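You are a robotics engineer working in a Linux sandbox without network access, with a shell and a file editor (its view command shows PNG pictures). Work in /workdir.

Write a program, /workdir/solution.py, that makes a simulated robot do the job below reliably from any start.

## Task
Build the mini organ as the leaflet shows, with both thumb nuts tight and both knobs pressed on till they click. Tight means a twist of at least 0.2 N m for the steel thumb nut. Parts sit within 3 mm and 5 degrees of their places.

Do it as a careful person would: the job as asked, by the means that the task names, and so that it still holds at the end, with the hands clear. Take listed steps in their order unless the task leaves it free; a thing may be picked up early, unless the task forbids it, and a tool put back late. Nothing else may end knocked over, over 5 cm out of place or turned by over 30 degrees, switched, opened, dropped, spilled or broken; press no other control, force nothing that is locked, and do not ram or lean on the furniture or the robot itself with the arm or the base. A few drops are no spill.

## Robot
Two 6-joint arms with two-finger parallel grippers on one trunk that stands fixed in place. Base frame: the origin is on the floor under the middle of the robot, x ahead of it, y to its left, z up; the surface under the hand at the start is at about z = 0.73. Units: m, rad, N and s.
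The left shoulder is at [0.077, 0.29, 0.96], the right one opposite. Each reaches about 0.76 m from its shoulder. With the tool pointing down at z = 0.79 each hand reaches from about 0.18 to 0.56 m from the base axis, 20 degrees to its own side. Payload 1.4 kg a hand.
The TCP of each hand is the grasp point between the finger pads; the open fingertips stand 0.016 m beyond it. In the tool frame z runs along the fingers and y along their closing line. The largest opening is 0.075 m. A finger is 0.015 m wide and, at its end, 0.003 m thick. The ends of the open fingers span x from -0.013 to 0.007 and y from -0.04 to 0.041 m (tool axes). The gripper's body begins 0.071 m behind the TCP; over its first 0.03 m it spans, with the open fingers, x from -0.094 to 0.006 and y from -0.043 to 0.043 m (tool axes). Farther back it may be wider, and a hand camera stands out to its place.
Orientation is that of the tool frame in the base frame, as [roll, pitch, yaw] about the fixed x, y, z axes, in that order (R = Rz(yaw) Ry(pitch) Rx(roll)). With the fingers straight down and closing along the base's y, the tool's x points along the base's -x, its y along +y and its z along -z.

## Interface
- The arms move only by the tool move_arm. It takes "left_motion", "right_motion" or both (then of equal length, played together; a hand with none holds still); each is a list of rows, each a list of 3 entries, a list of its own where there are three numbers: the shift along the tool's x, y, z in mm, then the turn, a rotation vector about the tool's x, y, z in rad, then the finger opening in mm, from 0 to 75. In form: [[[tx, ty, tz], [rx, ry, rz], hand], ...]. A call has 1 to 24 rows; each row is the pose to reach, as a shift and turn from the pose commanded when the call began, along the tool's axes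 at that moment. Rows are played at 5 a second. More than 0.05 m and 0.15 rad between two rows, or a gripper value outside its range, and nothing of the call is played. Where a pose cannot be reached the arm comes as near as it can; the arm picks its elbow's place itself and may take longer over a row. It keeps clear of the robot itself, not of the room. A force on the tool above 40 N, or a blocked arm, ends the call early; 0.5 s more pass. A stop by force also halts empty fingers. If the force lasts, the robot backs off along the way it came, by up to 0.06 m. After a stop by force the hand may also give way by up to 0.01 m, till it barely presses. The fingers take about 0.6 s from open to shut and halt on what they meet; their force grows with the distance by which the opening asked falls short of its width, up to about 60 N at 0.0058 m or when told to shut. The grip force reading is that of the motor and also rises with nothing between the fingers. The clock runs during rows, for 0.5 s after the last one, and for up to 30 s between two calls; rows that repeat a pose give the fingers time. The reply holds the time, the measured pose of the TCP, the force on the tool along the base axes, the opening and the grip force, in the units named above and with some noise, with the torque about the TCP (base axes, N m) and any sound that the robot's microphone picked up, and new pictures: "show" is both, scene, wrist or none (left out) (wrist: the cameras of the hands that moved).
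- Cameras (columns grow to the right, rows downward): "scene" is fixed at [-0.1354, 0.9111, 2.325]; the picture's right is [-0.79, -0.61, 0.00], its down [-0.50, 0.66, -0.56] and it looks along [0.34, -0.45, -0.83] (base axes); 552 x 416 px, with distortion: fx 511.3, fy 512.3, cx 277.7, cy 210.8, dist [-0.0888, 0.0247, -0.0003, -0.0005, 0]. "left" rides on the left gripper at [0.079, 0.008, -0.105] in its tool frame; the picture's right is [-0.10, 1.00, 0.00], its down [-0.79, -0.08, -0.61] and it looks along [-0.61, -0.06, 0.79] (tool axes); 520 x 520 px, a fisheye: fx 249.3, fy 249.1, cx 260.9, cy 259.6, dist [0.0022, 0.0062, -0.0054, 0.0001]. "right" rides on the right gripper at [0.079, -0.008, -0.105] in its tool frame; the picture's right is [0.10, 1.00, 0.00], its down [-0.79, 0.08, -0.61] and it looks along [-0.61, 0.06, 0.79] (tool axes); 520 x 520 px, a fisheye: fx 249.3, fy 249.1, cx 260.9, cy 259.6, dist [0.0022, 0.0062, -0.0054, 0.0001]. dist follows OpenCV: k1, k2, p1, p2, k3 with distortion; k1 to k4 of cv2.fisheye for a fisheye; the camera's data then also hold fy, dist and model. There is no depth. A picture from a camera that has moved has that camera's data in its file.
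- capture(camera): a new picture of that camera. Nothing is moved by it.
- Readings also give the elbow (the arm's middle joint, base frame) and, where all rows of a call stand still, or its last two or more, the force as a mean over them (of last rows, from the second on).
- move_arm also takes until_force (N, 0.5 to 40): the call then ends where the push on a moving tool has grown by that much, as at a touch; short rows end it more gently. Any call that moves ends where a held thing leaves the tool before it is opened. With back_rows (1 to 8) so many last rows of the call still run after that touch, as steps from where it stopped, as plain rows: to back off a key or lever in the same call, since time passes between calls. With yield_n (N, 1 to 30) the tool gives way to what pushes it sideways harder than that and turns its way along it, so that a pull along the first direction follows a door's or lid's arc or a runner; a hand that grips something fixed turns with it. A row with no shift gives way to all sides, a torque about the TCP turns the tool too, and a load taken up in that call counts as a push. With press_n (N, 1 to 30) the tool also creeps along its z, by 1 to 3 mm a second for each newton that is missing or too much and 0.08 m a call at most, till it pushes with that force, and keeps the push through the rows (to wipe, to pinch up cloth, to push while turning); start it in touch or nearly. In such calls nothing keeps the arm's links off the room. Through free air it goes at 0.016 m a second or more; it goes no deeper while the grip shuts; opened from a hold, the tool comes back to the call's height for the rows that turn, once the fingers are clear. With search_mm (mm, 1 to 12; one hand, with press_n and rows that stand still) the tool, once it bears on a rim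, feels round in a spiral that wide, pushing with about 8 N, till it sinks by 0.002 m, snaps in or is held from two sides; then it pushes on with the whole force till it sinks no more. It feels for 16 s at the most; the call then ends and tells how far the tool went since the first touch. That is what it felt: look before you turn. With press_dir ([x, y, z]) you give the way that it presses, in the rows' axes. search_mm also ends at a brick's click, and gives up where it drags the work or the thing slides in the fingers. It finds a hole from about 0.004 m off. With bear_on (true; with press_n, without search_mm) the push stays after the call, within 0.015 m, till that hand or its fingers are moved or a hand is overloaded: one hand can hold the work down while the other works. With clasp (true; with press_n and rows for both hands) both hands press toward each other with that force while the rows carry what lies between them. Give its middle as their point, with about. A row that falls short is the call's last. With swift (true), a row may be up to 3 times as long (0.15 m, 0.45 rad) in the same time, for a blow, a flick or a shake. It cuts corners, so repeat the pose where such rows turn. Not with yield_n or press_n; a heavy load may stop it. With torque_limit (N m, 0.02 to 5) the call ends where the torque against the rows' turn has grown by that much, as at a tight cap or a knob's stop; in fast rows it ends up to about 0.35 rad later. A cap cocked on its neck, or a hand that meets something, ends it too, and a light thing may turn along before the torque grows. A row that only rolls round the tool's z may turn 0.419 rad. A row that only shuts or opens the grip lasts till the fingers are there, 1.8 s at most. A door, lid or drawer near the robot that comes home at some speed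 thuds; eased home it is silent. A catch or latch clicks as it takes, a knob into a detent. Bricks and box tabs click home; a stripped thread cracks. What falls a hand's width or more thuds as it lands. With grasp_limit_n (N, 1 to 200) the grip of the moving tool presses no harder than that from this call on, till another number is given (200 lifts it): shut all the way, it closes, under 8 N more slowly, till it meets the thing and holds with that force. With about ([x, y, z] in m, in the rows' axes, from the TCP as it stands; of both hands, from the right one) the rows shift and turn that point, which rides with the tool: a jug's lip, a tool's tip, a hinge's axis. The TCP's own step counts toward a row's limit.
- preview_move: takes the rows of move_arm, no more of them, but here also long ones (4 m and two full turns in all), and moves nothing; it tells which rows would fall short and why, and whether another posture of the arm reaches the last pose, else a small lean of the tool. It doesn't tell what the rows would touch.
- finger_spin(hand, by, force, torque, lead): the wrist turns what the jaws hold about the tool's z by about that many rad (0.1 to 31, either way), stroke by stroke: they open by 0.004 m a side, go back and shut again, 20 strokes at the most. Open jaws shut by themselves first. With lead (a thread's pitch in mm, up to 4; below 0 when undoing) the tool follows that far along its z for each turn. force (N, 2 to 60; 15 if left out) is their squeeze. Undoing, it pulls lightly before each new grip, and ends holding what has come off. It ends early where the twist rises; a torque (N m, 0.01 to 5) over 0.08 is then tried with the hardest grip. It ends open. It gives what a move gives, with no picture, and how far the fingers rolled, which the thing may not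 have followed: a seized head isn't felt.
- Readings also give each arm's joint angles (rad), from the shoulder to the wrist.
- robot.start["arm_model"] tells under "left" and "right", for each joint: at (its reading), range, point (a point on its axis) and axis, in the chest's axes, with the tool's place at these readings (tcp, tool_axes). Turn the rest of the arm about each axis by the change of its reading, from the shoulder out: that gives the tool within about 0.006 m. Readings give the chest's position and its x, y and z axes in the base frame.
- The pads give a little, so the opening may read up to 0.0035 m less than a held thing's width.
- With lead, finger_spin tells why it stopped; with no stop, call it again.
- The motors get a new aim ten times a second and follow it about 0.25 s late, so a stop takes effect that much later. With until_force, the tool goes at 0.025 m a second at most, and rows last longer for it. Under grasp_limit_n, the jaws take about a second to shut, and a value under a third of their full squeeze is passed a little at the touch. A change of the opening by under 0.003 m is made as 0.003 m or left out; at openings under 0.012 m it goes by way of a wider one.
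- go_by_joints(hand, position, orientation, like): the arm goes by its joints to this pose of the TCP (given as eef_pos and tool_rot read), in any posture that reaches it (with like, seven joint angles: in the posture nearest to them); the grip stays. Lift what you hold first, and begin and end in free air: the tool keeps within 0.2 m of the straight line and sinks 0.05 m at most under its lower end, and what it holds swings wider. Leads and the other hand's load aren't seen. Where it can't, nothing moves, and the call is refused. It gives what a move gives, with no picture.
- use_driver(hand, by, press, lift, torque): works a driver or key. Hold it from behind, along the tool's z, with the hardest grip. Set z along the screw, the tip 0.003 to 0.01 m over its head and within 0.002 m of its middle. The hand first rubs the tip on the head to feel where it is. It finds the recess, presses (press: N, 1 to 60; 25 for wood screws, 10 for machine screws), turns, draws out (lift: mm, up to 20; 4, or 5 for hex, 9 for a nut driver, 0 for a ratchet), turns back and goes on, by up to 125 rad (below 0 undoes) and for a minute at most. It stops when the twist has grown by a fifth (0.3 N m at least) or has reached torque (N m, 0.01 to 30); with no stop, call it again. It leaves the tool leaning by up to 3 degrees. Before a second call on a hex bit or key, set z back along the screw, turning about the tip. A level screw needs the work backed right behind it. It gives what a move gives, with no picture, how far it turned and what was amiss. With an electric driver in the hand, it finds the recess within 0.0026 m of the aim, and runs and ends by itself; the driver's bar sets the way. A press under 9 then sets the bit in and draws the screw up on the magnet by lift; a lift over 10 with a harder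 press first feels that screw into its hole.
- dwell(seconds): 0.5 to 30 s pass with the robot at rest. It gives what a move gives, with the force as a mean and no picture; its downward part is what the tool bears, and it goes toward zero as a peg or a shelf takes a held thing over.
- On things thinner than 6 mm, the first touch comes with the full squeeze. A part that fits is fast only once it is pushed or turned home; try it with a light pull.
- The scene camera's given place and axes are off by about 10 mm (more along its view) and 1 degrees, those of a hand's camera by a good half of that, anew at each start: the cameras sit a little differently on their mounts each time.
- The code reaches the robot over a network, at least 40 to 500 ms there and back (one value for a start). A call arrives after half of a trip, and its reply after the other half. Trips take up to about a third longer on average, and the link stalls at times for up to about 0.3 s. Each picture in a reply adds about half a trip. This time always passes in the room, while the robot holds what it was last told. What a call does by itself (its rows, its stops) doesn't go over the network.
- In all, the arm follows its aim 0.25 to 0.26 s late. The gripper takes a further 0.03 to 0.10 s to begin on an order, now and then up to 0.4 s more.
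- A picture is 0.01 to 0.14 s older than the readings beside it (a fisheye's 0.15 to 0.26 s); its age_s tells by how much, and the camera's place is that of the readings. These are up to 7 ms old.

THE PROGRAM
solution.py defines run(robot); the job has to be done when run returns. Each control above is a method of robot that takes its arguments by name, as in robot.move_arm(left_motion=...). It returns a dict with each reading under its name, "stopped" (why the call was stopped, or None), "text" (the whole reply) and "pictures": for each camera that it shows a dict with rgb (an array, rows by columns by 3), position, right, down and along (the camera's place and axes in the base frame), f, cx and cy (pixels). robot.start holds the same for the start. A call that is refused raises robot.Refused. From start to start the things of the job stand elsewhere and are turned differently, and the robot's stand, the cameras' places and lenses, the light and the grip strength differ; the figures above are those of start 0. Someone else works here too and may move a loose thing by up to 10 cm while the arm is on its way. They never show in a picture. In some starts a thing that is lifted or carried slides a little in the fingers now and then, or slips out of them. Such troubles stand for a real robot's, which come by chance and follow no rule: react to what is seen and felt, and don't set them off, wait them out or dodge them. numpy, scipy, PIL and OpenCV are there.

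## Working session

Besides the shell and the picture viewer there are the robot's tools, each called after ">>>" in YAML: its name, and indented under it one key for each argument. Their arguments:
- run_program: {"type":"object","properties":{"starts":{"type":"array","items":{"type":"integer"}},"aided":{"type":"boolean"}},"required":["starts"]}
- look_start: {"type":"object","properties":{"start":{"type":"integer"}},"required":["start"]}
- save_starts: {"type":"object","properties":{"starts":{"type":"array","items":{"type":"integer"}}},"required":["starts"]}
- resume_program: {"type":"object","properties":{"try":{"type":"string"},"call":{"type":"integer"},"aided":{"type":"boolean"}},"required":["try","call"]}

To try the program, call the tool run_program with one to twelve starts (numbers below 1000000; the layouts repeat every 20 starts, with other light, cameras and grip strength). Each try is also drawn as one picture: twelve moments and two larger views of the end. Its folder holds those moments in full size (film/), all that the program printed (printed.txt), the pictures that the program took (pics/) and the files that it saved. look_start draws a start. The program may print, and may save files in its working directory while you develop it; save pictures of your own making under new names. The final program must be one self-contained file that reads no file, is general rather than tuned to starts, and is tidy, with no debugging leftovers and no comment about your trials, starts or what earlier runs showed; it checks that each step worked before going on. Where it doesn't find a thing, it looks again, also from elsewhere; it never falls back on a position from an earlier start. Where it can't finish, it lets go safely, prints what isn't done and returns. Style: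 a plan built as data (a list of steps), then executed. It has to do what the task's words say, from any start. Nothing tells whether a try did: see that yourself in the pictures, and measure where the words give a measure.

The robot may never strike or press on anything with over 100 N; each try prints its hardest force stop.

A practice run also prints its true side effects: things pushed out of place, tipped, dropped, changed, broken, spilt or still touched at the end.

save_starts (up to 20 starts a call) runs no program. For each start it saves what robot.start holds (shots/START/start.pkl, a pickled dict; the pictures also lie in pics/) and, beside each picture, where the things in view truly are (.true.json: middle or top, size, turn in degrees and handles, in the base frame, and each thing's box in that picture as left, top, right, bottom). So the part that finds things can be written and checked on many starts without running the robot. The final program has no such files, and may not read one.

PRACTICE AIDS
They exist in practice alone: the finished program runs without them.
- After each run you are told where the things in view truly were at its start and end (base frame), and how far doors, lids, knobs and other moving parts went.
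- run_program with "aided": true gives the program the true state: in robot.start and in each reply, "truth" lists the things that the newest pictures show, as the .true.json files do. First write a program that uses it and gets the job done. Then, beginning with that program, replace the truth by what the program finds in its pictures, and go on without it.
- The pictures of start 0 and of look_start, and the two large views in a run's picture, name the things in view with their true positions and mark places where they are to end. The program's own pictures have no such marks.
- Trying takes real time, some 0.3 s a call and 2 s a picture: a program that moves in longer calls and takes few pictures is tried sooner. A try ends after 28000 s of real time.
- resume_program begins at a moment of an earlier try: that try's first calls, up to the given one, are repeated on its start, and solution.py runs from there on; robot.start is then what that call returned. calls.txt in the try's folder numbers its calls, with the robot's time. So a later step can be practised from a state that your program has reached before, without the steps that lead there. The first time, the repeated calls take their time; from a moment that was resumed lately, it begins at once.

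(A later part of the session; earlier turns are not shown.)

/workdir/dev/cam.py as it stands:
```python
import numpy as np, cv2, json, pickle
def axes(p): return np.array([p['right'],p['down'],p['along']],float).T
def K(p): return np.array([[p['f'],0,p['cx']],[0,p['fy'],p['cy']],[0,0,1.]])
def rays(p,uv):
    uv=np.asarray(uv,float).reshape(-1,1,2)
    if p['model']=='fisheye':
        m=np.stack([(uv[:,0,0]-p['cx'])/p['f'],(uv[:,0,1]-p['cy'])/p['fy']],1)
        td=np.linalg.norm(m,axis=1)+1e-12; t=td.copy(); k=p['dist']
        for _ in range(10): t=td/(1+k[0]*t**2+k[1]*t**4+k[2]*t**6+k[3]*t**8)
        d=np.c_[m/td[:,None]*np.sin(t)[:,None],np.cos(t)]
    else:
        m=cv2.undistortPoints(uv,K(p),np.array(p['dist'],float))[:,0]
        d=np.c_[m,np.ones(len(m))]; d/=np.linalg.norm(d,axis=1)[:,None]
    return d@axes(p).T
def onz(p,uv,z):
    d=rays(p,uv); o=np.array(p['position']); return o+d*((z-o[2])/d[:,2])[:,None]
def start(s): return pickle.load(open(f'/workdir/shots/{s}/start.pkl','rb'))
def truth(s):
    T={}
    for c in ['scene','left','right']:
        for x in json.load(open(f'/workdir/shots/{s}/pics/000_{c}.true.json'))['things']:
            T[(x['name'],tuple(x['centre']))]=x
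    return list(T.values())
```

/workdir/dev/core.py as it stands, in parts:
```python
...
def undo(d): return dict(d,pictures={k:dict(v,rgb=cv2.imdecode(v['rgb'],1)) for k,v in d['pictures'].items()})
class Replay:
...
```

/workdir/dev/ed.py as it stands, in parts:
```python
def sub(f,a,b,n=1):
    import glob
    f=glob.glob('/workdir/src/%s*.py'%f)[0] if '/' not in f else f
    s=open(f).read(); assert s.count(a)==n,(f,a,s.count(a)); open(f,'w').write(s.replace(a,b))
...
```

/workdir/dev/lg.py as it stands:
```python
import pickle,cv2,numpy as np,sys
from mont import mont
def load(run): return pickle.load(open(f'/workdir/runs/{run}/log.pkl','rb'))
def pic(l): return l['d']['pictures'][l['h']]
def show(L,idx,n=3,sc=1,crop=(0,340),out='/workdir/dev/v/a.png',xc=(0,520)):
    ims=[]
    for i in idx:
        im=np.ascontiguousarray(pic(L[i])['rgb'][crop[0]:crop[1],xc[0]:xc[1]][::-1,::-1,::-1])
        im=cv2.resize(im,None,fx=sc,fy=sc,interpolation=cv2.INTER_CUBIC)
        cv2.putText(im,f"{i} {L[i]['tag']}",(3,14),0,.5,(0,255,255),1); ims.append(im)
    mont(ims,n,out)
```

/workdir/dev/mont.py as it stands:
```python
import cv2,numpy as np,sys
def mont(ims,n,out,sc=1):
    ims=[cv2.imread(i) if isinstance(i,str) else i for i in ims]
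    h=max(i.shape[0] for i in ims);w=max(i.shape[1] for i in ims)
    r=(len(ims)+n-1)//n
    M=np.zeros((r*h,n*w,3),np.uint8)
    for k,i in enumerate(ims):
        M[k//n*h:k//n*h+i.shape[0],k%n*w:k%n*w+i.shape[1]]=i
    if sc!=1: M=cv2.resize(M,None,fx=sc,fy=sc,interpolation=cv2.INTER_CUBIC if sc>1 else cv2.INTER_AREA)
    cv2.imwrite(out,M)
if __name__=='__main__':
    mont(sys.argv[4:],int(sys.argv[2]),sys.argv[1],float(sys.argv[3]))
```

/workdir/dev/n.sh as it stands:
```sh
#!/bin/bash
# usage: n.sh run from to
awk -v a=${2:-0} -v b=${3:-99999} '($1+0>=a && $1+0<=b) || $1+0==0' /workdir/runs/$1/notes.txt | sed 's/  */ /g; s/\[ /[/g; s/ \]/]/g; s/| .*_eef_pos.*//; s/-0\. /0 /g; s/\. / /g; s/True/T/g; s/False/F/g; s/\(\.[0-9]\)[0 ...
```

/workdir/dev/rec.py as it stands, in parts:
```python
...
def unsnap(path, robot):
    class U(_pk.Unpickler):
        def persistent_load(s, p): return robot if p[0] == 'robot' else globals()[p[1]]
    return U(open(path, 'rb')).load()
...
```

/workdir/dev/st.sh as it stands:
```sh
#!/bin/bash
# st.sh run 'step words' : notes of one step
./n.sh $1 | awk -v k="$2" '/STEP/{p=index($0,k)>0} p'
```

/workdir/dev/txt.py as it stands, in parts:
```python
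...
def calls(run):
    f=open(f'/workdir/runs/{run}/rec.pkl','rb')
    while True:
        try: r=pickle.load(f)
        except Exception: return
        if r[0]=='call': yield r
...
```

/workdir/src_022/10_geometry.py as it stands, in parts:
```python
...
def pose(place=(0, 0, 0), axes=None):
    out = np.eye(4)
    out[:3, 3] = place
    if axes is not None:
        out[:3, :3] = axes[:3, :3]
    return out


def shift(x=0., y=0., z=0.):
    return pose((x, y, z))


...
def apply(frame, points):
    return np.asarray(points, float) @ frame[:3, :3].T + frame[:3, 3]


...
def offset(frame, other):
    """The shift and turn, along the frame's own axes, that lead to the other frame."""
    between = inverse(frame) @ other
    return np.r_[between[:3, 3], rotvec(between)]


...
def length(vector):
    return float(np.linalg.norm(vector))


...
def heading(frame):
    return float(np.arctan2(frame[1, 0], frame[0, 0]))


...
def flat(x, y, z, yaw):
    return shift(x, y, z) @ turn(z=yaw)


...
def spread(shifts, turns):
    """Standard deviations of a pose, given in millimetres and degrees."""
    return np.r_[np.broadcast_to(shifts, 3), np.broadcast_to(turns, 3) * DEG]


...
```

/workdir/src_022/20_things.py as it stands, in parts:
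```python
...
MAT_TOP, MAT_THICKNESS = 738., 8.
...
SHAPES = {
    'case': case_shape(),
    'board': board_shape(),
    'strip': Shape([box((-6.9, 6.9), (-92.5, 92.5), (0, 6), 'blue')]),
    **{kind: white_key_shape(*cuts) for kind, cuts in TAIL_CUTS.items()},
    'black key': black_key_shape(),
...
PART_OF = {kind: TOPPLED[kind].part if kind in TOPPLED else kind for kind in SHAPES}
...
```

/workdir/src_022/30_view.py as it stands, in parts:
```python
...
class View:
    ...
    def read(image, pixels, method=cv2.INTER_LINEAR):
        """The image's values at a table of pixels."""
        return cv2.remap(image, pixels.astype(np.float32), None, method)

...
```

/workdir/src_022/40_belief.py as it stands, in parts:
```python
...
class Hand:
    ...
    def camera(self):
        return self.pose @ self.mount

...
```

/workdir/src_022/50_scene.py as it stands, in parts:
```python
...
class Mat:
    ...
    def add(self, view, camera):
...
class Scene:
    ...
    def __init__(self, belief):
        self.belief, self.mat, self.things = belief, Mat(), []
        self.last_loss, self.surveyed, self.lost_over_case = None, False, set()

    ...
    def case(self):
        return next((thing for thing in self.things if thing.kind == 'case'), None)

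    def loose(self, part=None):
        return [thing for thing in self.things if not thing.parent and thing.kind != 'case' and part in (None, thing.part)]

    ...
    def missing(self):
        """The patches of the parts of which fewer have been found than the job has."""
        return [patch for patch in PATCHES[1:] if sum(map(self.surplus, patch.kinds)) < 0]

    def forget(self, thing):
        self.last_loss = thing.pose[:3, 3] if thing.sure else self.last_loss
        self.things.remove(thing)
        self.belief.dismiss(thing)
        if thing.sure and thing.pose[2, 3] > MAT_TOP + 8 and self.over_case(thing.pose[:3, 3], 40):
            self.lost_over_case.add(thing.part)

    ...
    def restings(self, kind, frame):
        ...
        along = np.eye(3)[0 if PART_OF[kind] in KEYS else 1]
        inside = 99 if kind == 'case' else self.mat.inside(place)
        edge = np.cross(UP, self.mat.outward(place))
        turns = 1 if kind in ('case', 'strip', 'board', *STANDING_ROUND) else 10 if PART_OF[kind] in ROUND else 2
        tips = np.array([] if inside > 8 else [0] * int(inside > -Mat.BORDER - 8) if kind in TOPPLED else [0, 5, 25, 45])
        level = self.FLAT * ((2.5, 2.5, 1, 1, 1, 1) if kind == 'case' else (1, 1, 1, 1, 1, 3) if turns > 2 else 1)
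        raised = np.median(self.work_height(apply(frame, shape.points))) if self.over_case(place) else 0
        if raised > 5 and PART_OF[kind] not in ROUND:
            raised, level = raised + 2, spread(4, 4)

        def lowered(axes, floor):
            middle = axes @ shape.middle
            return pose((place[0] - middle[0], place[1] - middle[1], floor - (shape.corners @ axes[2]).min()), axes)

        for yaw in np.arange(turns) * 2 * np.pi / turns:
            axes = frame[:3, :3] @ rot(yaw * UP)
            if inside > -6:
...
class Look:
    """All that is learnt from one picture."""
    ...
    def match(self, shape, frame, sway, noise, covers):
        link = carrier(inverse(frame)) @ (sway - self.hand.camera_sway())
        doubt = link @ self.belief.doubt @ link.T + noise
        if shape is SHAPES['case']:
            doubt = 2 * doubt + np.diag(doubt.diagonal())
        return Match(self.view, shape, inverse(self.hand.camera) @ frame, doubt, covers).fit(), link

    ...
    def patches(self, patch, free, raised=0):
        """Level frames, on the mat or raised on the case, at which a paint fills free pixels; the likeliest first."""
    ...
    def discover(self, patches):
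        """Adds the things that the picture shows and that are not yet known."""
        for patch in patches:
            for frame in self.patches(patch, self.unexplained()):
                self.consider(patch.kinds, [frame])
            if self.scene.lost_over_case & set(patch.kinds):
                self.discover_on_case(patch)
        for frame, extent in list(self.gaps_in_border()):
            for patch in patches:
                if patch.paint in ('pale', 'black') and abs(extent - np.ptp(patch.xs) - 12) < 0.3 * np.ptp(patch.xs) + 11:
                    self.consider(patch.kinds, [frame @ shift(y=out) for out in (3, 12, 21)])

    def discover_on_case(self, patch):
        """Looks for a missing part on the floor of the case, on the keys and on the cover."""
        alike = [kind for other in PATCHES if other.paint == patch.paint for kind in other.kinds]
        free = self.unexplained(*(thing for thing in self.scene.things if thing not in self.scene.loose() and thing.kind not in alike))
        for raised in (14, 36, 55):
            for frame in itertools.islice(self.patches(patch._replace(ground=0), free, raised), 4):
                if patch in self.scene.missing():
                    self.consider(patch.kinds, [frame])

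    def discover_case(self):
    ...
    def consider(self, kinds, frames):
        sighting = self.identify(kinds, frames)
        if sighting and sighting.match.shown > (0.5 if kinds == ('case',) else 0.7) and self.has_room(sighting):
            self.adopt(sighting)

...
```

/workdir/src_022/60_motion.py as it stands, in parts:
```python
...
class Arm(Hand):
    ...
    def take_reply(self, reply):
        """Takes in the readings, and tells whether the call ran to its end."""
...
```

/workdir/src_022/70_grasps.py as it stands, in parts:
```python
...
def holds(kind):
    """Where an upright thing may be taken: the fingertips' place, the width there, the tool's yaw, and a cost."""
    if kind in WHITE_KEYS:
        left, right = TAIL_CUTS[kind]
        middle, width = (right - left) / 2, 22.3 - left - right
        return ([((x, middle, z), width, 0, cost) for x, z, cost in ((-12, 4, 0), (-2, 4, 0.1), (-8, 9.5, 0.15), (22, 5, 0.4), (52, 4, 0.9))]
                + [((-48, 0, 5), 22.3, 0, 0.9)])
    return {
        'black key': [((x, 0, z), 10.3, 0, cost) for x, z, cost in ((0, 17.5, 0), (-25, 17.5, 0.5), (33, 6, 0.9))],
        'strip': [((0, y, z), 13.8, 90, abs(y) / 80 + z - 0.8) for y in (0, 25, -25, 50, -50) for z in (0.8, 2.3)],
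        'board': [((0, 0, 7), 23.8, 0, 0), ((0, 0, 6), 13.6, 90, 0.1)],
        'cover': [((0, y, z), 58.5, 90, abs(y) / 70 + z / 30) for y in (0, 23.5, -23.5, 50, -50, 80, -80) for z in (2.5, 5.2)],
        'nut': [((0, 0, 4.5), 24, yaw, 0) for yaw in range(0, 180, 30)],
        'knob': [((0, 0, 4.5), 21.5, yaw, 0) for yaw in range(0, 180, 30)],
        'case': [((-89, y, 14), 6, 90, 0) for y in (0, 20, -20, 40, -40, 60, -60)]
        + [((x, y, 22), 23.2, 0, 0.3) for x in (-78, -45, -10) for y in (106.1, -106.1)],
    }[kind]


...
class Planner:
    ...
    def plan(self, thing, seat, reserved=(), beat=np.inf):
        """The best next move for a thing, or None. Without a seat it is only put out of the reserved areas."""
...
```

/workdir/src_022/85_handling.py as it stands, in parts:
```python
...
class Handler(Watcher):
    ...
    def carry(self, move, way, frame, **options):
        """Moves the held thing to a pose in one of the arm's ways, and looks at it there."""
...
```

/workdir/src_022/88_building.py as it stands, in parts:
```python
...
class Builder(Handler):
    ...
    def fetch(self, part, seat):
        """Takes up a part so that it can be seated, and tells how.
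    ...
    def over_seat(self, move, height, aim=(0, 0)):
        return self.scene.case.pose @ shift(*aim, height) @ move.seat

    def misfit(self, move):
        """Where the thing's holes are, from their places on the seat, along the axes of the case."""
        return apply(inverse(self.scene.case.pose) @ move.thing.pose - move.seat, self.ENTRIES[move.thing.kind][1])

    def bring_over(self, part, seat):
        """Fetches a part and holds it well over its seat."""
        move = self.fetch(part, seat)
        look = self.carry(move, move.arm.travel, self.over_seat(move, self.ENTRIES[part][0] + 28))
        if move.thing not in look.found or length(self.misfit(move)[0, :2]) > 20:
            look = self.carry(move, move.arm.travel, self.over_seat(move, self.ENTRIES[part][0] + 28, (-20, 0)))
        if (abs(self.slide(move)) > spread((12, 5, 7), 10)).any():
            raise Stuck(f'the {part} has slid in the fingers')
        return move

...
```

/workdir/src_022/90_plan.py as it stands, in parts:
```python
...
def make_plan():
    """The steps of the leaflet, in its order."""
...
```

```bash
cd /workdir/dev; for s in 183 187 181; do W=150 ./st.sh 022_start$s "board in" | head -24; done; cat t42.py
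```

```text
 40 137 STEP lay the board in
 40 137 PLAN ('board', [497.0, -257.0], 'right', 'cost 1.1', [0.0, 0.0, 9.0], 'pitch 20', F)
 41 142 pick board T moved [0.4 0 0 0 0 -0.] miss [1.1 -0.5 2.4]
 43 145 pick board T moved [0.4 0 0.1 0 0 -0.] miss [0.6 -0.1 -0.2]
 45 149 shut [1.2 -0.3 -0.8 -0.3 0.3 -0.1] gap 22.9 of 23.8 35.2
 47 155 carry TT [2 0.2 1.2 -0.4 -0.7 0.3] at [1.5 0.2 34.3 -0.2 -0.6 0.1]
 47 155 DROP over seat board
 51 162 STUCK the board has slipped out of the fingers
 53 165 search [481.9 -20.2] ['board']
 54 167 search [541.9 69.8] ['board']
 56 178 search [421.9 69.8] ['board']
 57 181 search [421.9 -110.2] ['board']
 59 192 search [541.9 -110.2] ['board']
 60 197 search [341 395 738.] ['board']
 62 205 things + ['black key'] - []
 62 205 verify black key [563.9 457.6]
 63 209 things + [] - ['black key']
 63 209 search [494 395 738.] ['board']
 64 212 search [647 395 738.] ['board']
 65 216 search [341 -435 738.] ['board']
 67 223 search [494 -435 738.] ['board']
 68 227 search [647 -435 738.] ['board']
 69 231 search [341 63 738.] ['board']
 71 239 search [341 229 738.] ['board']
 34 131 STEP lay the board in
 34 131 PLAN ('board', [408.0, -321.0], 'right', 'cost 1.1', [0.0, 0.0, 9.0], 'pitch 20', F)
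 35 136 pick board T moved [-0.1 0 0 -0.1 0 -0.] miss [2.9 -1.3 0.]
 37 141 pick board T moved [-0.1 0 0.1 -0.1 0 -0.] miss [0 -0.5 -0.5]
 39 145 shut [0.2 -0.5 0.3 0.3 -0.1 0.1] gap 23.0 of 23.8 34.9
 41 152 carry TT [0.8 0.1 0.3 0.4 0 -0.3] at [2.8 0.2 36.4 0.1 -0.5 -0.1]
 41 152 DROP over seat board
 45 159 STUCK the board has slipped out of the fingers
 47 163 search [414.4 -81.8] ['board']
 48 166 search [474.4 8.2] ['board']
 50 177 search [354.4 8.2] ['board']
 51 183 search [354.4 -171.8] ['board']
 53 194 search [474.4 -171.8] ['board']
 54 199 search [551 335 738.] ['board']
 56 210 search [398 335 738.] ['board']
 57 214 search [245 335 738.] ['board']
 58 218 search [551 -491 738.] ['board']
 60 226 search [398 -491 738.] ['board']
 61 230 search [245 -491 738.] ['board']
 62 234 search [551 4.6 738.] ['board']
 64 243 search [245 4.6 738.] ['board']
 65 249 search [551 169.8 738.] ['board']
 66 255 search [245 169.8 738.] ['board']
 67 262 search [551 -325.8 738.] ['board']
 27 98 STEP lay the board in
 27 98 PLAN ('board', [359.0, -168.0], 'right', 'cost 1.4', [0.0, 0.0, 10.0], 'pitch 30', F)
 29 107 pick board T moved [-0.1 0.1 0.1 0 0 -0.] miss [0.2 -0.2 -0.6]
 31 111 pick board T moved [0 0 0.1 0 0 -0.] miss [-0.1 1.3 -1.6]
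 33 115 shut [0.9 -0.7 0.5 0.1 0 0.6] gap 23.0 of 23.8 38.2
 35 121 carry TT [-0.6 -0.2 0.1 0.4 0.9 -0.2] at [-0.3 -4.3 36 0.4 1.4 -0.3]
 35 121 DROP over seat board
 39 127 STUCK the board has slipped out of the fingers
 41 130 search [442.8 61.9] ['board']
 44 141 things + ['board'] - []
 44 141 verify board [439 59.7]
 45 144 verify board [438.9 59.8]
 46 148 PLAN ('board', [439.0, 60.0], 'left', 'cost 1.1', [0.0, 0.0, 9.0], 'pitch 20', F)
 47 151 pick board T moved [0.2 -0.1 0.1 0 -0.1 0.] miss [0.1 -1.9 2.5]
 49 155 pick board T moved [0.3 -0.2 0.2 0 -0.1 -0.] miss [1.1 1.3 -1.]
 51 158 shut [0.2 1.1 0.1 0.3 0.1 -0.] gap 23.0 of 23.8 39.6
 52 160 carry TT [0.7 0.5 0.7 -0.3 0 0.1] at [-1.4 1.3 33.5 0.1 0.5 0.1]
 53 162 carry TT [0.6 0.6 0.7 0 -0.1 -0.2] at [7 -0.7 26.5 -0.2 -1.8 -0.]
 54 164 carry TT [0.5 0.6 0.7 0 -0.1 -0.3] at [7.5 -0.9 26.4 -0.3 -1.8 0.]
 55 165 carry TT [0.6 0.6 0.7 0 -0.2 -0.3] at [8.1 -1.3 26.2 -0.2 -1.8 -0.]
 56 167 carry TT [1 0.6 1.1 0.2 -0.1 -0.7] at [10.5 -2.2 26.3 -0.2 -2.5 -0.4]
 56 167 RUB board [11 -2.2 26.1 10 -2.2 26.6]
 58 174 carry TT [1.3 0.7 1.2 0.6 0.1 -0.7] at [10.3 -3.3 26.5 -0.2 -2 -0.3]
 58 174 NOT ON board [10.7 -3.3 26.3 10 -3.3 26.8]
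"""t42.py run snap lo,hi part : per picture, would the missing part be discovered?"""
from core import *
exec(open('rec.py').read().split('class _P')[1].join(['import pickle as _pk\nclass _P','']).split('def snap')[0])
run=sys.argv[1].replace('.','_start');w=unsnap('/workdir/runs/%s/snap_%04d.pkl'%(run,int(sys.argv[2])),None)[0];hi=int(sys.argv[3]);part=sys.argv[4]
for c in Replay(run).calls[int(sys.argv[2])+1:hi]:
    if c[2]!='move_arm': continue
    d=undo(c[4]);a=w.arms['right_motion' in c[3]];a.take_reply(d)
    if not a.reply['pictures']: continue
    if len(sys.argv)<6: [w.scene.forget(t) for t in w.scene.loose(part)]
    before=list(w.scene.things);t0=time.time();k=w.look(a,search=True)
    print(c[1],'%.1fs'%(time.time()-t0),[(t.kind,t.pose[:2,3].round().tolist(),round(heading(t.pose)/DEG),(round(float(k.matches[t].score),2),round(float(k.matches[t].ground()),2),round(float(k.matches[t].holes),2)) if t in k.matches else None) for t in w.scene.loose() if t not in before or t.part==part])
```

```bash
cd /workdir/dev; python v.py -s 1.0 -n 3 -r 022.183:53,56 022.187:47,50 022.181:46,55
```

```text
(no output)
```

View /workdir/dev/v/a.png

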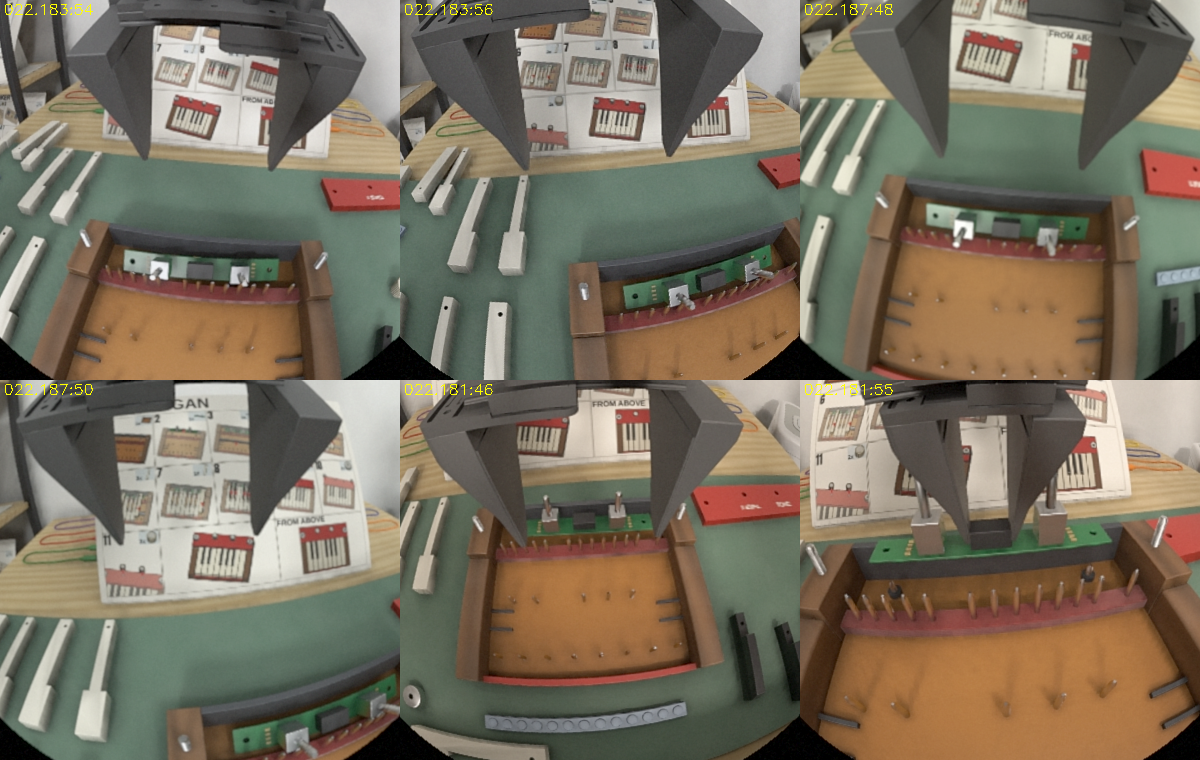

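```bash
cd /workdir/runs; for d in 019_* 020_* 021_* 022_*; do awk '/STEP lay the board/{f=1;next} /STEP/{f=0} f&&/carry/{sub(/.* at /,""); gsub(/[\[\]]/,""); printf "(%s %s %s) ", $1,$2,$3} f&&/RUB/{printf "RUB "}' $d/notes.txt | cut -c1-130 | sed "s/^/$d /"; echo; done | grep -v '^$' | sed 's/_start//' | head -60; cat /workdir/src/60_motion.py
```

```text
019100 (-1.3 -1.6 35.1) (-0.6 -0.3 10.1) (-0.2 0.4 -0.1) 
019101 (-1.3 2.8 37.6) (0.1 0.6 11.) (0. 0.3 0.1) 
019102 (-0.8 -1.3 34.1) (0.7 -0.7 10.9) (0.1 -0.5 0.3) 
019103 (2.5 1.3 35.7) (0.4 -0.1 11.6) (-0.3 -0.5 0.) 
019104 (1.4 -1.2 35.5) (-0.2 -0.8 11.8) (0. 0. 0.2) 
019106 (1.6 -0.9 35.8) (1.7 -0.4 11.1) (-0.8 -0.3 10.4) (0.1 0.4 0.) 
019107 (0.5 1.3 37.9) (0.9 -1.2 10.3) (0.2 -0.9 9.3) (-2.1 -2. 7.9) RUB (-0.5 0.6 0.3) 
019112 (-2.1 1.2 36.7) (-0.7 0.4 11.5) (0.2 -0.3 0.) 
019115 (-1.1 2. 36.4) (0.5 0.7 11.2) (0.2 -0.3 0.6) 
019116 (-2.8 -2.9 37.1) (0.1 -0.2 8.) (-0. 0.4 0.7) 
019117 (1.4 1.5 34.) (-1.2 -0.1 12.1) (0.6 1.4 7.8) (0. -0.8 10.2) (-2.2 -3.1 8.4) RUB (-0.5 -0.2 -0.) 
019118 (55 205 carry) (0.7 -0.3 33.8) (0.4 -1.1 7.2) (0.6 -0.8 8.3) (-0.3 0.1 1.4) 
020124 (-1.2 -0. 35.4) (-0.6 0.3 10.8) (-0.3 0.2 -0.2) 
020125 (0.5 -1.8 34.9) (-0.1 -0.3 12.1) (0.2 0.2 0.1) 
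020128 (-0.9 -2.6 36.2) (-0.2 -0.2 10.9) (0.2 -0. 0.2) 
020129 (2.6 -2.1 39.4) (0.5 1.1 11.7) (-0. -0.1 -0.3) 
020130 (0.7 1.5 36.) (0.1 0.6 11.8) (-0.3 0.1 -0.1) 
020131 (-1.3 -2.5 36.) (0.4 1. 11.3) (0.6 0.1 0.1) 
020133 (0. -0.6 35.2) (-0.7 -1.9 11.4) (-0.5 -0.9 7.6) (0. -0.3 0.1) 
020134 (0.6 -3.1 36.2) (1. -1.6 11.) (0. -0.6 9.) (0.1 -0.4 0.3) 
020136 (1.6 -0.7 36.) (0.6 -0.8 11.1) (0.4 -0.1 1.8) 
020139 (0.7 -3.2 36.) (-0.2 -0.5 10.2) (-0.2 0.5 0.3) 
020142 (1.8 2.6 32.9) (0.5 1.1 9.6) (-0.6 -0.4 9.9) (0.4 -0.1 0.2) 
020147 (-1.8 -0.8 35.7) (-0. 0. 10.) (0.4 -0.3 -0.2) 
021162 (-0.8 -0.8 35.1) (-0.3 -0.5 10.8) (0.3 -0.4 -0.1) 
021165 (0.5 -1.6 36.2) (0.6 -0.4 11.9) (0.1 -0.1 -0.1) 
021168 (2.2 -3.4 38.6) (-0.3 -0.1 11.) (0.4 -0.1 0.1) 
021169 (-1. 2.1 35.) (0.2 1.2 10.) (-0.4 0.1 9.1) (-1.8 -1.5 7.8) RUB (-0. -0.1 0.2) 
021170 (-1.2 2.6 37.) (0.2 0.4 11.2) (-0.5 -0.4 -0.1) 
021171 (0.6 -3.2 36.2) (0.2 -1. 11.8) (0.6 0.4 0.1) 
021173 (0.2 1.5 37.1) (-0.5 0.3 10.9) (-0.5 0. 0.1) 
021174 (-1. -3.3 35.8) (1. 0.4 11.7) (1.3 0.3 9.5) (1.1 0.1 8.4) (-0.5 -0.3 0.3) 
021175 (1.2 0.7 37.2) (0.4 0.1 12.1) (-0.5 0.6 -0.) 
021176 (0.5 -4.4 35.8) (-0.1 -1. 10.1) (-0.1 0.3 0.1) 
021178 (-1.9 1.1 35.2) (-0.5 3. 9.) (1.9 -0.3 9.6) (-0.7 0.5 6.6) (-0.1 0. 0.6) 
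021179 (0.4 -1.3 35.9) (0.7 -0.1 11.8) (0.1 -0. 0.2) 
022180 (-0.4 -1.3 35.3) (-0.3 -0.4 10.3) (-0.1 0.3 2.6) 
022181 (-0.3 -4.3 36.) (-1.4 1.3 33.5) (7. -0.7 26.5) (7.5 -0.9 26.4) (8.1 -1.3 26.2) (10.5 -2.2 26.3) RUB (10.3 -3.3 26.5) (10.8 -3.7 27
022182 (2.3 2.5 34.5) (-0.3 0.1 10.2) (-0.2 -0.1 0.) 
022183 (1.5 0.2 34.3) 
022184 (-0.7 -1.8 36.3) (0.2 0.3 10.9) (0.5 0. 0.1) 
022185 (-0.5 -1.6 35.9) (-0.3 2.1 34.5) (1.5 0.6 13.) (-1.3 -0.1 8.9) (-0.9 -0.2 9.) (0.1 -0.3 0.) 
022186 (2.4 -1.3 36.3) (0.3 -1.1 11.7) (0.2 -0.2 0.3) 
022187 (2.8 0.2 36.4) 
022188 (-0.6 -4.2 35.5) (0.5 -0.5 11.8) (0.3 -0.1 0.4) 
022189 (0.4 -1.6 36.4) (0.1 1. 32.8) (1.4 1.5 11.9) (-1.3 0.1 9.9) (-1.4 -0.1 8.2) (-0. -0.5 1.) 
022190 (-1.1 1.7 35.6) (-0.6 0.6 10.7) (0.2 -0.1 0.2) 
022191 (-1. 3.1 35.6) (0.2 1.1 35.5) (-2.2 -0.2 10.9) (-1.1 -0.1 9.5) (-0.3 0.7 9.) (0. 0.1 -0.1) 
# ---------------------------------------------------------------- moving an arm

WIDE_OPEN = 75.
PADS = (0, 0, FINGER_TIP - 5)
TRAVEL_HEIGHT = MAT_TOP + 122


class Stuck(Exception):
    """Something that was tried has not worked."""


@lru_cache(maxsize=None)
def gripper_outline(gap):
    """Points around the gripper, from levels of z, half the width and the values of x."""
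    fingers = [(16, 2.5, (7, -6)), (2, 4.5, (7, -17)), (-13, 7.5, (7, -28)), (-27, 13.5, (7, -41)), (-41, 18.5, (7, -54)), (-57, 24.5, (7, -66))]
    levels = [(z, gap / 2 + y, xs) for z, y, xs in fingers] + [(-70, 45, (7, -95)), (-105, 45, (7, -95)), (-150, 40, (7, -95))]
    return np.array([(x, side * y, z) for z, y, xs in levels for x in xs for side in (1, -1)])


def off_chest(x, y, z):
    """How far points are from the robot's chest."""
    over_or_under = np.maximum(z - CHEST_TOP, CHEST_BOTTOM - z).clip(0)
    return np.maximum(np.hypot((x - CHEST_FRONT).clip(0), over_or_under), abs(y) - CHEST_SIDE - 20)


def aloft(tools, most=1000.):
    """The tool poses lifted to where a hand and its load pass over the work, or by so much on the way there.

    Near the robot's chest the way leads outward and higher, and fingers that point back at it are turned down.
    """
    high = np.array(tools).reshape(-1, 4, 4)
    x, z = high[:, 0, 3], high[:, 2, 3]
    outward = (CHEST_FRONT + 100 - x).clip(0)
    rise = (TRAVEL_HEIGHT + 0.3 * (CHEST_FRONT + 200 - x - outward).clip(0) - z).clip(1)
    share = (most / rise).clip(0, 1)
    angles = share * (np.arcsin(-high[:, 0, 2]) - 10 * DEG).clip(0)
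    high[:, :3, :3] = Rotation.from_rotvec(np.outer(angles, (0, -1, 0))).as_matrix() @ high[:, :3, :3]
    x += share * outward
    z += share * rise
    return high.reshape(np.shape(tools))


class Arm(Hand):
    """A hand that can be moved. Goals are true poses of the tool; commands are what the robot is told.

    Each joint rests short of its command by a droop that changes slowly, by its friction and by what it pushes.
    """

    FRICTION = np.array([2.6, 5.9, 3., 2.5, 2., 2.8]) / 1000
    STIFFNESS = np.array([80, 80, 80, 10, 10, 10]) * 1000.
    MOST_ROWS = 22

    def __init__(self, robot, belief, name):
        super().__init__(belief, robot.start, name)
        self.robot, self.reply, self.sounds = robot, robot.start, ''
        self.command, self.opening = self.reading, WIDE_OPEN
        self.droop, self.trail = np.zeros(6), np.zeros(6)
        self.usable = (self.chain.limits + (0.02, -0.02)).T

    def strain(self, tools, gap=WIDE_OPEN):
        """How awkward each of a stack of tool poses is; endless where it cannot be taken."""
        tools = np.reshape(tools, (-1, 4, 4))
        base, flange = (inverse(nudged(np.eye(4), self.errors[part])) for part in (self.BASE, self.FLANGE))
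        joints = self.chain.solve(base @ tools @ flange) - self.joint_errors(self.chain.home)
        spare = np.minimum(joints - self.chain.limits[:, 0], self.chain.limits[:, 1] - joints).min(1) - 0.04
        bent = joints[:, 2] - 0.61
        points = np.vstack([self.mount[:3, 3], gripper_outline(round(gap))])
        x, y, z = (tools[:, :3, :3] @ points.T + tools[:, :3, 3:]).transpose(1, 0, 2)
        radii = np.r_[26, np.zeros(len(points) - 1)]
        off_body = off_chest(x, y, z) - radii - 9
        off_shoulder = np.hypot(x - self.chain.points[0, 0], y - self.chain.points[0, 1]) - radii - 74
        own_side = tools[:, 1, 3] * self.side + (tools[:, 0, 3] - 180).clip(50, 220)
        margins = np.array([spare / 0.15, bent / 0.4, off_body.min(1) / 15, off_shoulder.min(1) / 20, own_side / 100])
        return np.where((margins > 0).all(0), 3 * ((1 - margins).clip(0) ** 2).sum(0), np.inf)

    def joints_for(self, tool):
        """The joint readings at which the tool truly has a pose."""
        reading = tool @ inverse(self.pose) @ self.reading
        for _ in range(4):
            reading = reading @ inverse(self.corrected(reading, self.chain.solve(reading)[0])) @ tool
        return self.chain.solve(reading)[0]

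    def trailing(self, trail, change):
        """How far friction keeps the joints behind their command, once that has changed by so much."""
        full = self.FRICTION * np.sign(change)
        return full + (trail - full) * np.exp(-abs(change) / (1.5 * self.FRICTION))

    def yielding(self, joints, push, at=PADS):
        """How far the joints give while a point of the tool pushes with a force."""
        tool, points, axes = self.chain.forward(joints)
        return np.cross(axes, apply(tool, at) - points) @ push / self.STIFFNESS

    def take_reply(self, reply):
        """Takes in the readings, and tells whether the call ran to its end."""
        self.reply = reply
        self.sounds += str(reply.get('heard', ''))
        self.take_readings(reply)
        if reply['stopped'] or 'as far as' in reply['text']:
            self.command, self.trail, self.reply = self.reading, np.zeros(6), dict(reply, pictures={})
            return False
        return True

    def play(self, commands, touching=False, **options):
        """Sends one call of rows. Unless the hand may touch something, the droop is learnt from it."""
        steps = [offset(self.command, command) for command in commands]
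        told = self.chain.solve([self.command] + commands)
        rows = [[step[:3].tolist(), step[3:].tolist(), float(self.opening)] for step in steps]
        reply = self.robot.move_arm(**{self.name + '_motion': rows}, **options)
        self.command = pose(commands[-1][:3, 3], rot(rotvec(commands[-1])))
        if not self.take_reply(reply):
            return False
        for change in np.diff(told, axis=0):
            self.trail = self.trailing(self.trail, change)
        if not touching:
            surplus = told[-1] - self.chain.solve(self.reading)[0] - self.trail - self.droop
            self.droop = (self.droop + min(0.4 + length(told[-1] - told[0]), 0.8) * surplus).clip(-0.04, 0.04)
        return True

    def legs(self, start, end, pace):
        """Eased rows from one command to another, in pieces that fit into a call. The wrist keeps off the shoulder."""
        first, last = self.chain.solve([start, end])
        wrist = apply(inverse(self.chain.tool), self.chain.centre)
        spokes = [(apply(frame, wrist) - self.chain.points[0])[:2] for frame in (start, end)]
        errors = [offset(self.chain.forward(joints)[0], frame) for joints, frame in ((first, start), (last, end))]

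        def between(share):
            frame = nudged(self.chain.forward(first + share * (last - first))[0], errors[0] + share * (errors[1] - errors[0]))
            straight = start + share * (end - start)
            spoke = spokes[0] + share * (spokes[1] - spokes[0])
            least = min(length(spokes[0]) + share * (length(spokes[1]) - length(spokes[0])), 240)
            return shift(*apply(straight - frame, wrist)[:2] + unit(spoke) * max(least - length(spoke), 0), (straight - frame)[2, 3]) @ frame

        marks = [between(share) for share in np.linspace(0, 1, 17)]
        needed = 16 * np.pi / 2 * max(max(length(step[:3]) / pace, length(step[3:]) / 0.14) for step in map(offset, marks, marks[1:]))
        count = max(needed, min(1 + 3 * np.sqrt(needed), 10))
        pieces = int(np.ceil(count / self.MOST_ROWS))
        eased = (1 - np.cos(np.linspace(0, np.pi, int(np.ceil(count / pieces)) + 1)[1:])) / 2
        return [[between((piece + share) / pieces) for share in eased] for piece in range(pieces)]

    def go(self, *tools, push=(0, 0, 0), pace=40., touching=False, **options):
        """Goes through the poses, coming to rest at each, and tells whether nothing stopped it."""
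        touching = touching or any(push)
        start, trail, rows = self.command, self.trail, []
        for tool in tools:
            wanted, told = self.joints_for(tool), self.chain.solve(start)[0]
            aim, joints = wanted + self.droop + self.yielding(wanted, push), told
            for _ in range(8):
                joints = aim + self.trailing(trail, joints - told)
            end = self.chain.forward(joints.clip(*self.usable))[0]
            for leg in self.legs(start, end, pace):
                if len(rows + leg) > self.MOST_ROWS:
                    if not self.play(rows, touching):
                        return False
                    rows = []
                rows += leg
            start, trail = end, self.trailing(trail, joints - told)
        return self.play(rows + rows[-1:], touching, **options)

    def travel(self, tool, **options):
        """Goes to a pose by way of the free air over the table."""
        far = length((tool - self.pose)[:2, 3]) > 25 or length(offset(self.pose, tool)[3:]) > 0.2
        above = [aloft(end) for end in (self.pose, tool) if far and end[2, 3] < aloft(end)[2, 3] - 12]
        return self.go(*above, tool, **options)

    def rise(self, **options):
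        return self.go(aloft(shift(z=10) @ self.pose), **options)

    def miss(self, tool):
        """Where the fingertips are, from where a pose of the tool would have them."""
        return apply(self.pose - tool, (0, 0, FINGER_TIP))

    def set_fingers(self, opening, **options):
        self.opening = min(opening, WIDE_OPEN)
        return self.play([self.command], touching=True, **options)

    def sweep(self, tools, push=(0, 0, 0), at=PADS, **options):
        """Lets the fingers come to their opening, then goes through poses close to each other without a rest."""
        commands, told, trail = [self.command], self.chain.solve(self.command)[0], self.trail
        for wanted in map(self.joints_for, tools):
            aim = wanted + self.droop + self.yielding(wanted, push, at)
            trail = self.trailing(trail, aim + trail - told)
            told = aim + trail
            commands.append(self.chain.forward(told.clip(*self.usable))[0])
        return self.play(commands + commands[-1:], touching=True, swift=True, **options)

    @property
    def twist(self):
        """The torque with which the hand turns something clockwise, in N m."""
        return self.reply[self.name + '_wrist_torque'][2]

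    def picture(self):
        """The picture that came with the last move, or else a new one."""
        if self.name not in self.reply['pictures']:
            self.play([self.command], touching=True)
            return self.robot.capture(camera=self.name)['pictures'][self.name]
        return self.reply['pictures'][self.name]

    def viewpoint(self, place, yaw):
        """A pose from which the camera looks down on a place, as nearly along the yaw as is easy."""
        options = list(itertools.product(range(-80, 241, 40), range(-10, 41, 10), range(-90, 91, 30)))
        tools = aloft([flat(*place[:2], MAT_TOP + 139 + max(pitch, 0), yaw + aside * DEG) @ shift(-back) @ pointing(0, pitch * DEG)
                       for back, pitch, aside in options])
        cameras = tools @ self.mount
        eyes = cameras[:, :3, 3]
        ahead = (unit((*place[:2], MAT_TOP) - eyes) * cameras[:, :3, 2]).sum(1)
        costs = self.strain(tools) + abs(np.array(options)) @ (1 / 100, 1 / 60, 1 / 60) + 10 * (0.8 - ahead).clip(0)
        costs += (CHEST_FRONT + 20 - eyes[:, 0]).clip(0) / 8
        return tools[costs.argmin()] if np.isfinite(costs.min()) else None

    def park(self):
        rest = shift(270, self.side * 400, MAT_TOP + 200) @ pointing(self.side * 0.3, 0.15)
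        if length((rest - self.pose)[:3, 3]) > 30:
            self.travel(rest)
```

```bash
cd /workdir/dev; cat ed.py; cat > e1.py <<'E'
from ed import *
sub('88','''        """Fetches a part and holds it well over its seat."""
        move = self.fetch(part, seat)
        look = self.carry(move, move.arm.travel, self.over_seat(move, self.ENTRIES[part][0] + 28))
        if move.thing not in look.found or length(self.misfit(move)[0, :2]) > 20:
            look = self.carry(move, move.arm.travel, self.over_seat(move, self.ENTRIES[part][0] + 28, (-20, 0)))
''','''        """Fetches a part and holds it well over its seat; the board a little short of it, clear of the back wall."""
        move = self.fetch(part, seat)
        for short in (4 * (part == 'board'), 20):
            look = self.carry(move, move.arm.travel, self.over_seat(move, self.ENTRIES[part][0] + 28, (-short, 0)))
            if move.thing in look.found and length(self.misfit(move)[0, :2]) < 20:
                break
''')
sub('50','self.lost_over_case = None, False, set()','self.lost_over_case = None, False, {}')
sub('50','self.lost_over_case.add(thing.part)','self.lost_over_case[thing.part] = flat(*thing.pose[:2, 3], MAT_TOP, heading(thing.pose))')
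sub('50','if self.scene.lost_over_case & set(patch.kinds):','if self.scene.lost_over_case.keys() & patch.kinds:')
sub('50','''        """Looks for a missing part on the floor of the case, on the keys and on the cover."""
''','''        """Looks for a missing part under where it was lost, on the floor of the case, on the keys and on the cover."""
''')
sub('50','''        for raised in (14, 36, 55):
            for frame in itertools.islice(self.patches(patch._replace(ground=0), free, raised), 4):
                if patch in self.scene.missing():
                    self.consider(patch.kinds, [frame])
''','''        frames = [frame for part, frame in self.scene.lost_over_case.items() if part in patch.kinds]
        for raised in (14, 36, 55):
            frames += itertools.islice(self.patches(patch._replace(ground=0), free, raised), 4)
        for frame in frames:
            if patch in self.scene.missing():
                self.consider(patch.kinds, [frame])
''')
sub('50','raised, level = raised + 2, spread(4, 4)',"raised, level = raised + 2, spread(4, (4, 0.3, 4) if kind == 'strip' else 4)")
sub('70','for y in (0, 25, -25, 50, -50) for z in (0.8, 2.3)]','for y in (0, 25, -25, 60, -60) for z in (0.8, 2.3)]')
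E
python e1.py; grep -n "LOST" *.py | head
cat > t57.py <<'E'
"""t57.py run snap lo hi part x y : replay pictures after a loss over the case at case-frame x,y"""
from core import *
exec(open('rec.py').read().split('class _P')[1].join(['import pickle as _pk\nclass _P','']).split('def snap')[0])
run=sys.argv[1].replace('.','_start');w=unsnap('/workdir/runs/%s/snap_%04d.pkl'%(run,int(sys.argv[2])),None)[0];lo,hi=int(sys.argv[3]),int(sys.argv[4]);part=sys.argv[5]
seat=[s.arguments[-1] for s in make_plan() if part in s.arguments[:-1]][-1]
P=w.scene.case.pose@seat@shift(1.5);w.scene.lost_over_case={part:flat(*P[:2,3],MAT_TOP,heading(P))}
[w.scene.forget(t) for t in w.scene.loose(part)]
_s=Look.sighting
def S(self,kind,resting,dev,covers):
    r=_s(self,kind,resting,dev,covers)
    if os.environ.get('V') and PART_OF[kind]==part:
        m=self.match(SHAPES[kind],resting,0,np.diag(dev**2),covers)[0];print('     ',kind,offset(w.scene.case.pose,self.hand.camera@m.pose)/spread(1,1),m.visible and np.array([m.score,m.edges,m.paint,m.clear,m.shown,m.surprise]),bool(r))
    return r
Look.sighting=S
for c in Replay(run).calls[lo:hi]:
    if c[2]!='move_arm': continue
    d=undo(c[4]);a=w.arms['right_motion' in c[3]];a.take_reply(d)
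    if not a.reply['pictures']: continue
    k=w.look(a,search=True)
    print(c[1],[(t.kind,offset(w.scene.case.pose,t.pose)/spread(1,1),(lambda m:m and (round(m.cost,1),apply(m.grasp.tool,(0,0,16)).round(),m.place is None))(w.planner.plan(t,seat))) for t in w.scene.loose(part)])
E
V=1 python t57.py 022.183 40 52 60 board; V=1 python t57.py 022.187 34 46 54 board
```

```text
def sub(f,a,b,n=1):
    import glob
    f=glob.glob('/workdir/src/%s*.py'%f)[0] if '/' not in f else f
    s=open(f).read(); assert s.count(a)==n,(f,a,s.count(a)); open(f,'w').write(s.replace(a,b))
def between(f,a,b,new):
    import glob
    f=glob.glob('/workdir/src/%s*.py'%f)[0] if '/' not in f else f
    s=open(f).read(); assert s.count(a)==1,(f,a,s.count(a)); i=s.index(a); j=s.index(b,i+1) if b else len(s); open(f,'w').write(s[:i]+new+s[j:])
core.py:54:Scene.lost_over_case=set(filter(None,os.environ.get('LOST','').split(',')))
      board [78.08  0.51 21.53  0.64  0.54 -2.31] [0.78 0.16 0.25 0.85 0.84 2.29] False
54 []
      board [70.05 -6.19 15.82 -0.8  -1.91  1.94] [1.12 0.34 0.54 0.88 1.   1.89] False
      board [69.42 -0.97 16.78 -0.61 -2.19  1.98] [1.17 0.35 0.55 0.94 1.   1.1 ] False
      board [ 88.54 -85.69  18.34  -1.44   1.58   4.55] [0.76 0.13 0.49 0.61 0.64 3.76] False
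56 []
      board [70.98 -3.01 17.25 -1.3  -4.3   1.98] [1.   0.21 0.47 0.96 0.89 1.73] False
      board [ 83.16 -46.93  14.93   1.15   1.76  10.02] [0.81 0.16 0.37 0.78 0.71 2.01] False
57 []
      board [69.74  5.07 13.13  1.76 -0.28  2.16] [0.94 0.31 0.27 0.84 0.85 1.65] False
59 []
      board [68.95 -0.69 12.65  0.7  -1.63  0.3 ] [0.99 0.28 0.27 1.   0.66 1.27] False
      board [ 68.48 -39.94  14.6   -0.34  -2.52   0.06] [0.97 0.26 0.28 0.99 0.75 1.81] False
48 []
      board [69.68 -2.34 11.43 -0.99 -2.83 -0.4 ] [1.1  0.34 0.42 0.95 1.   1.51] False
      board [69.78 -2.59 11.21 -2.4  -2.81 -0.6 ] [1.11 0.34 0.42 0.96 1.   1.18] False
50 []
      board [69.83 -1.95 15.14  0.62 -2.52  1.88] [0.99 0.24 0.44 0.92 0.9  1.36] False
      board [ 83.7  -25.39  20.72   0.5    2.35  -4.98] [0.86 0.21 0.43 0.71 0.53 3.9 ] False
51 []
      board [73.78  4.19 13.71 -0.31  6.7  -0.2 ] [0.88 0.19 0.33 0.89 0.88 1.99] False
53 []
```

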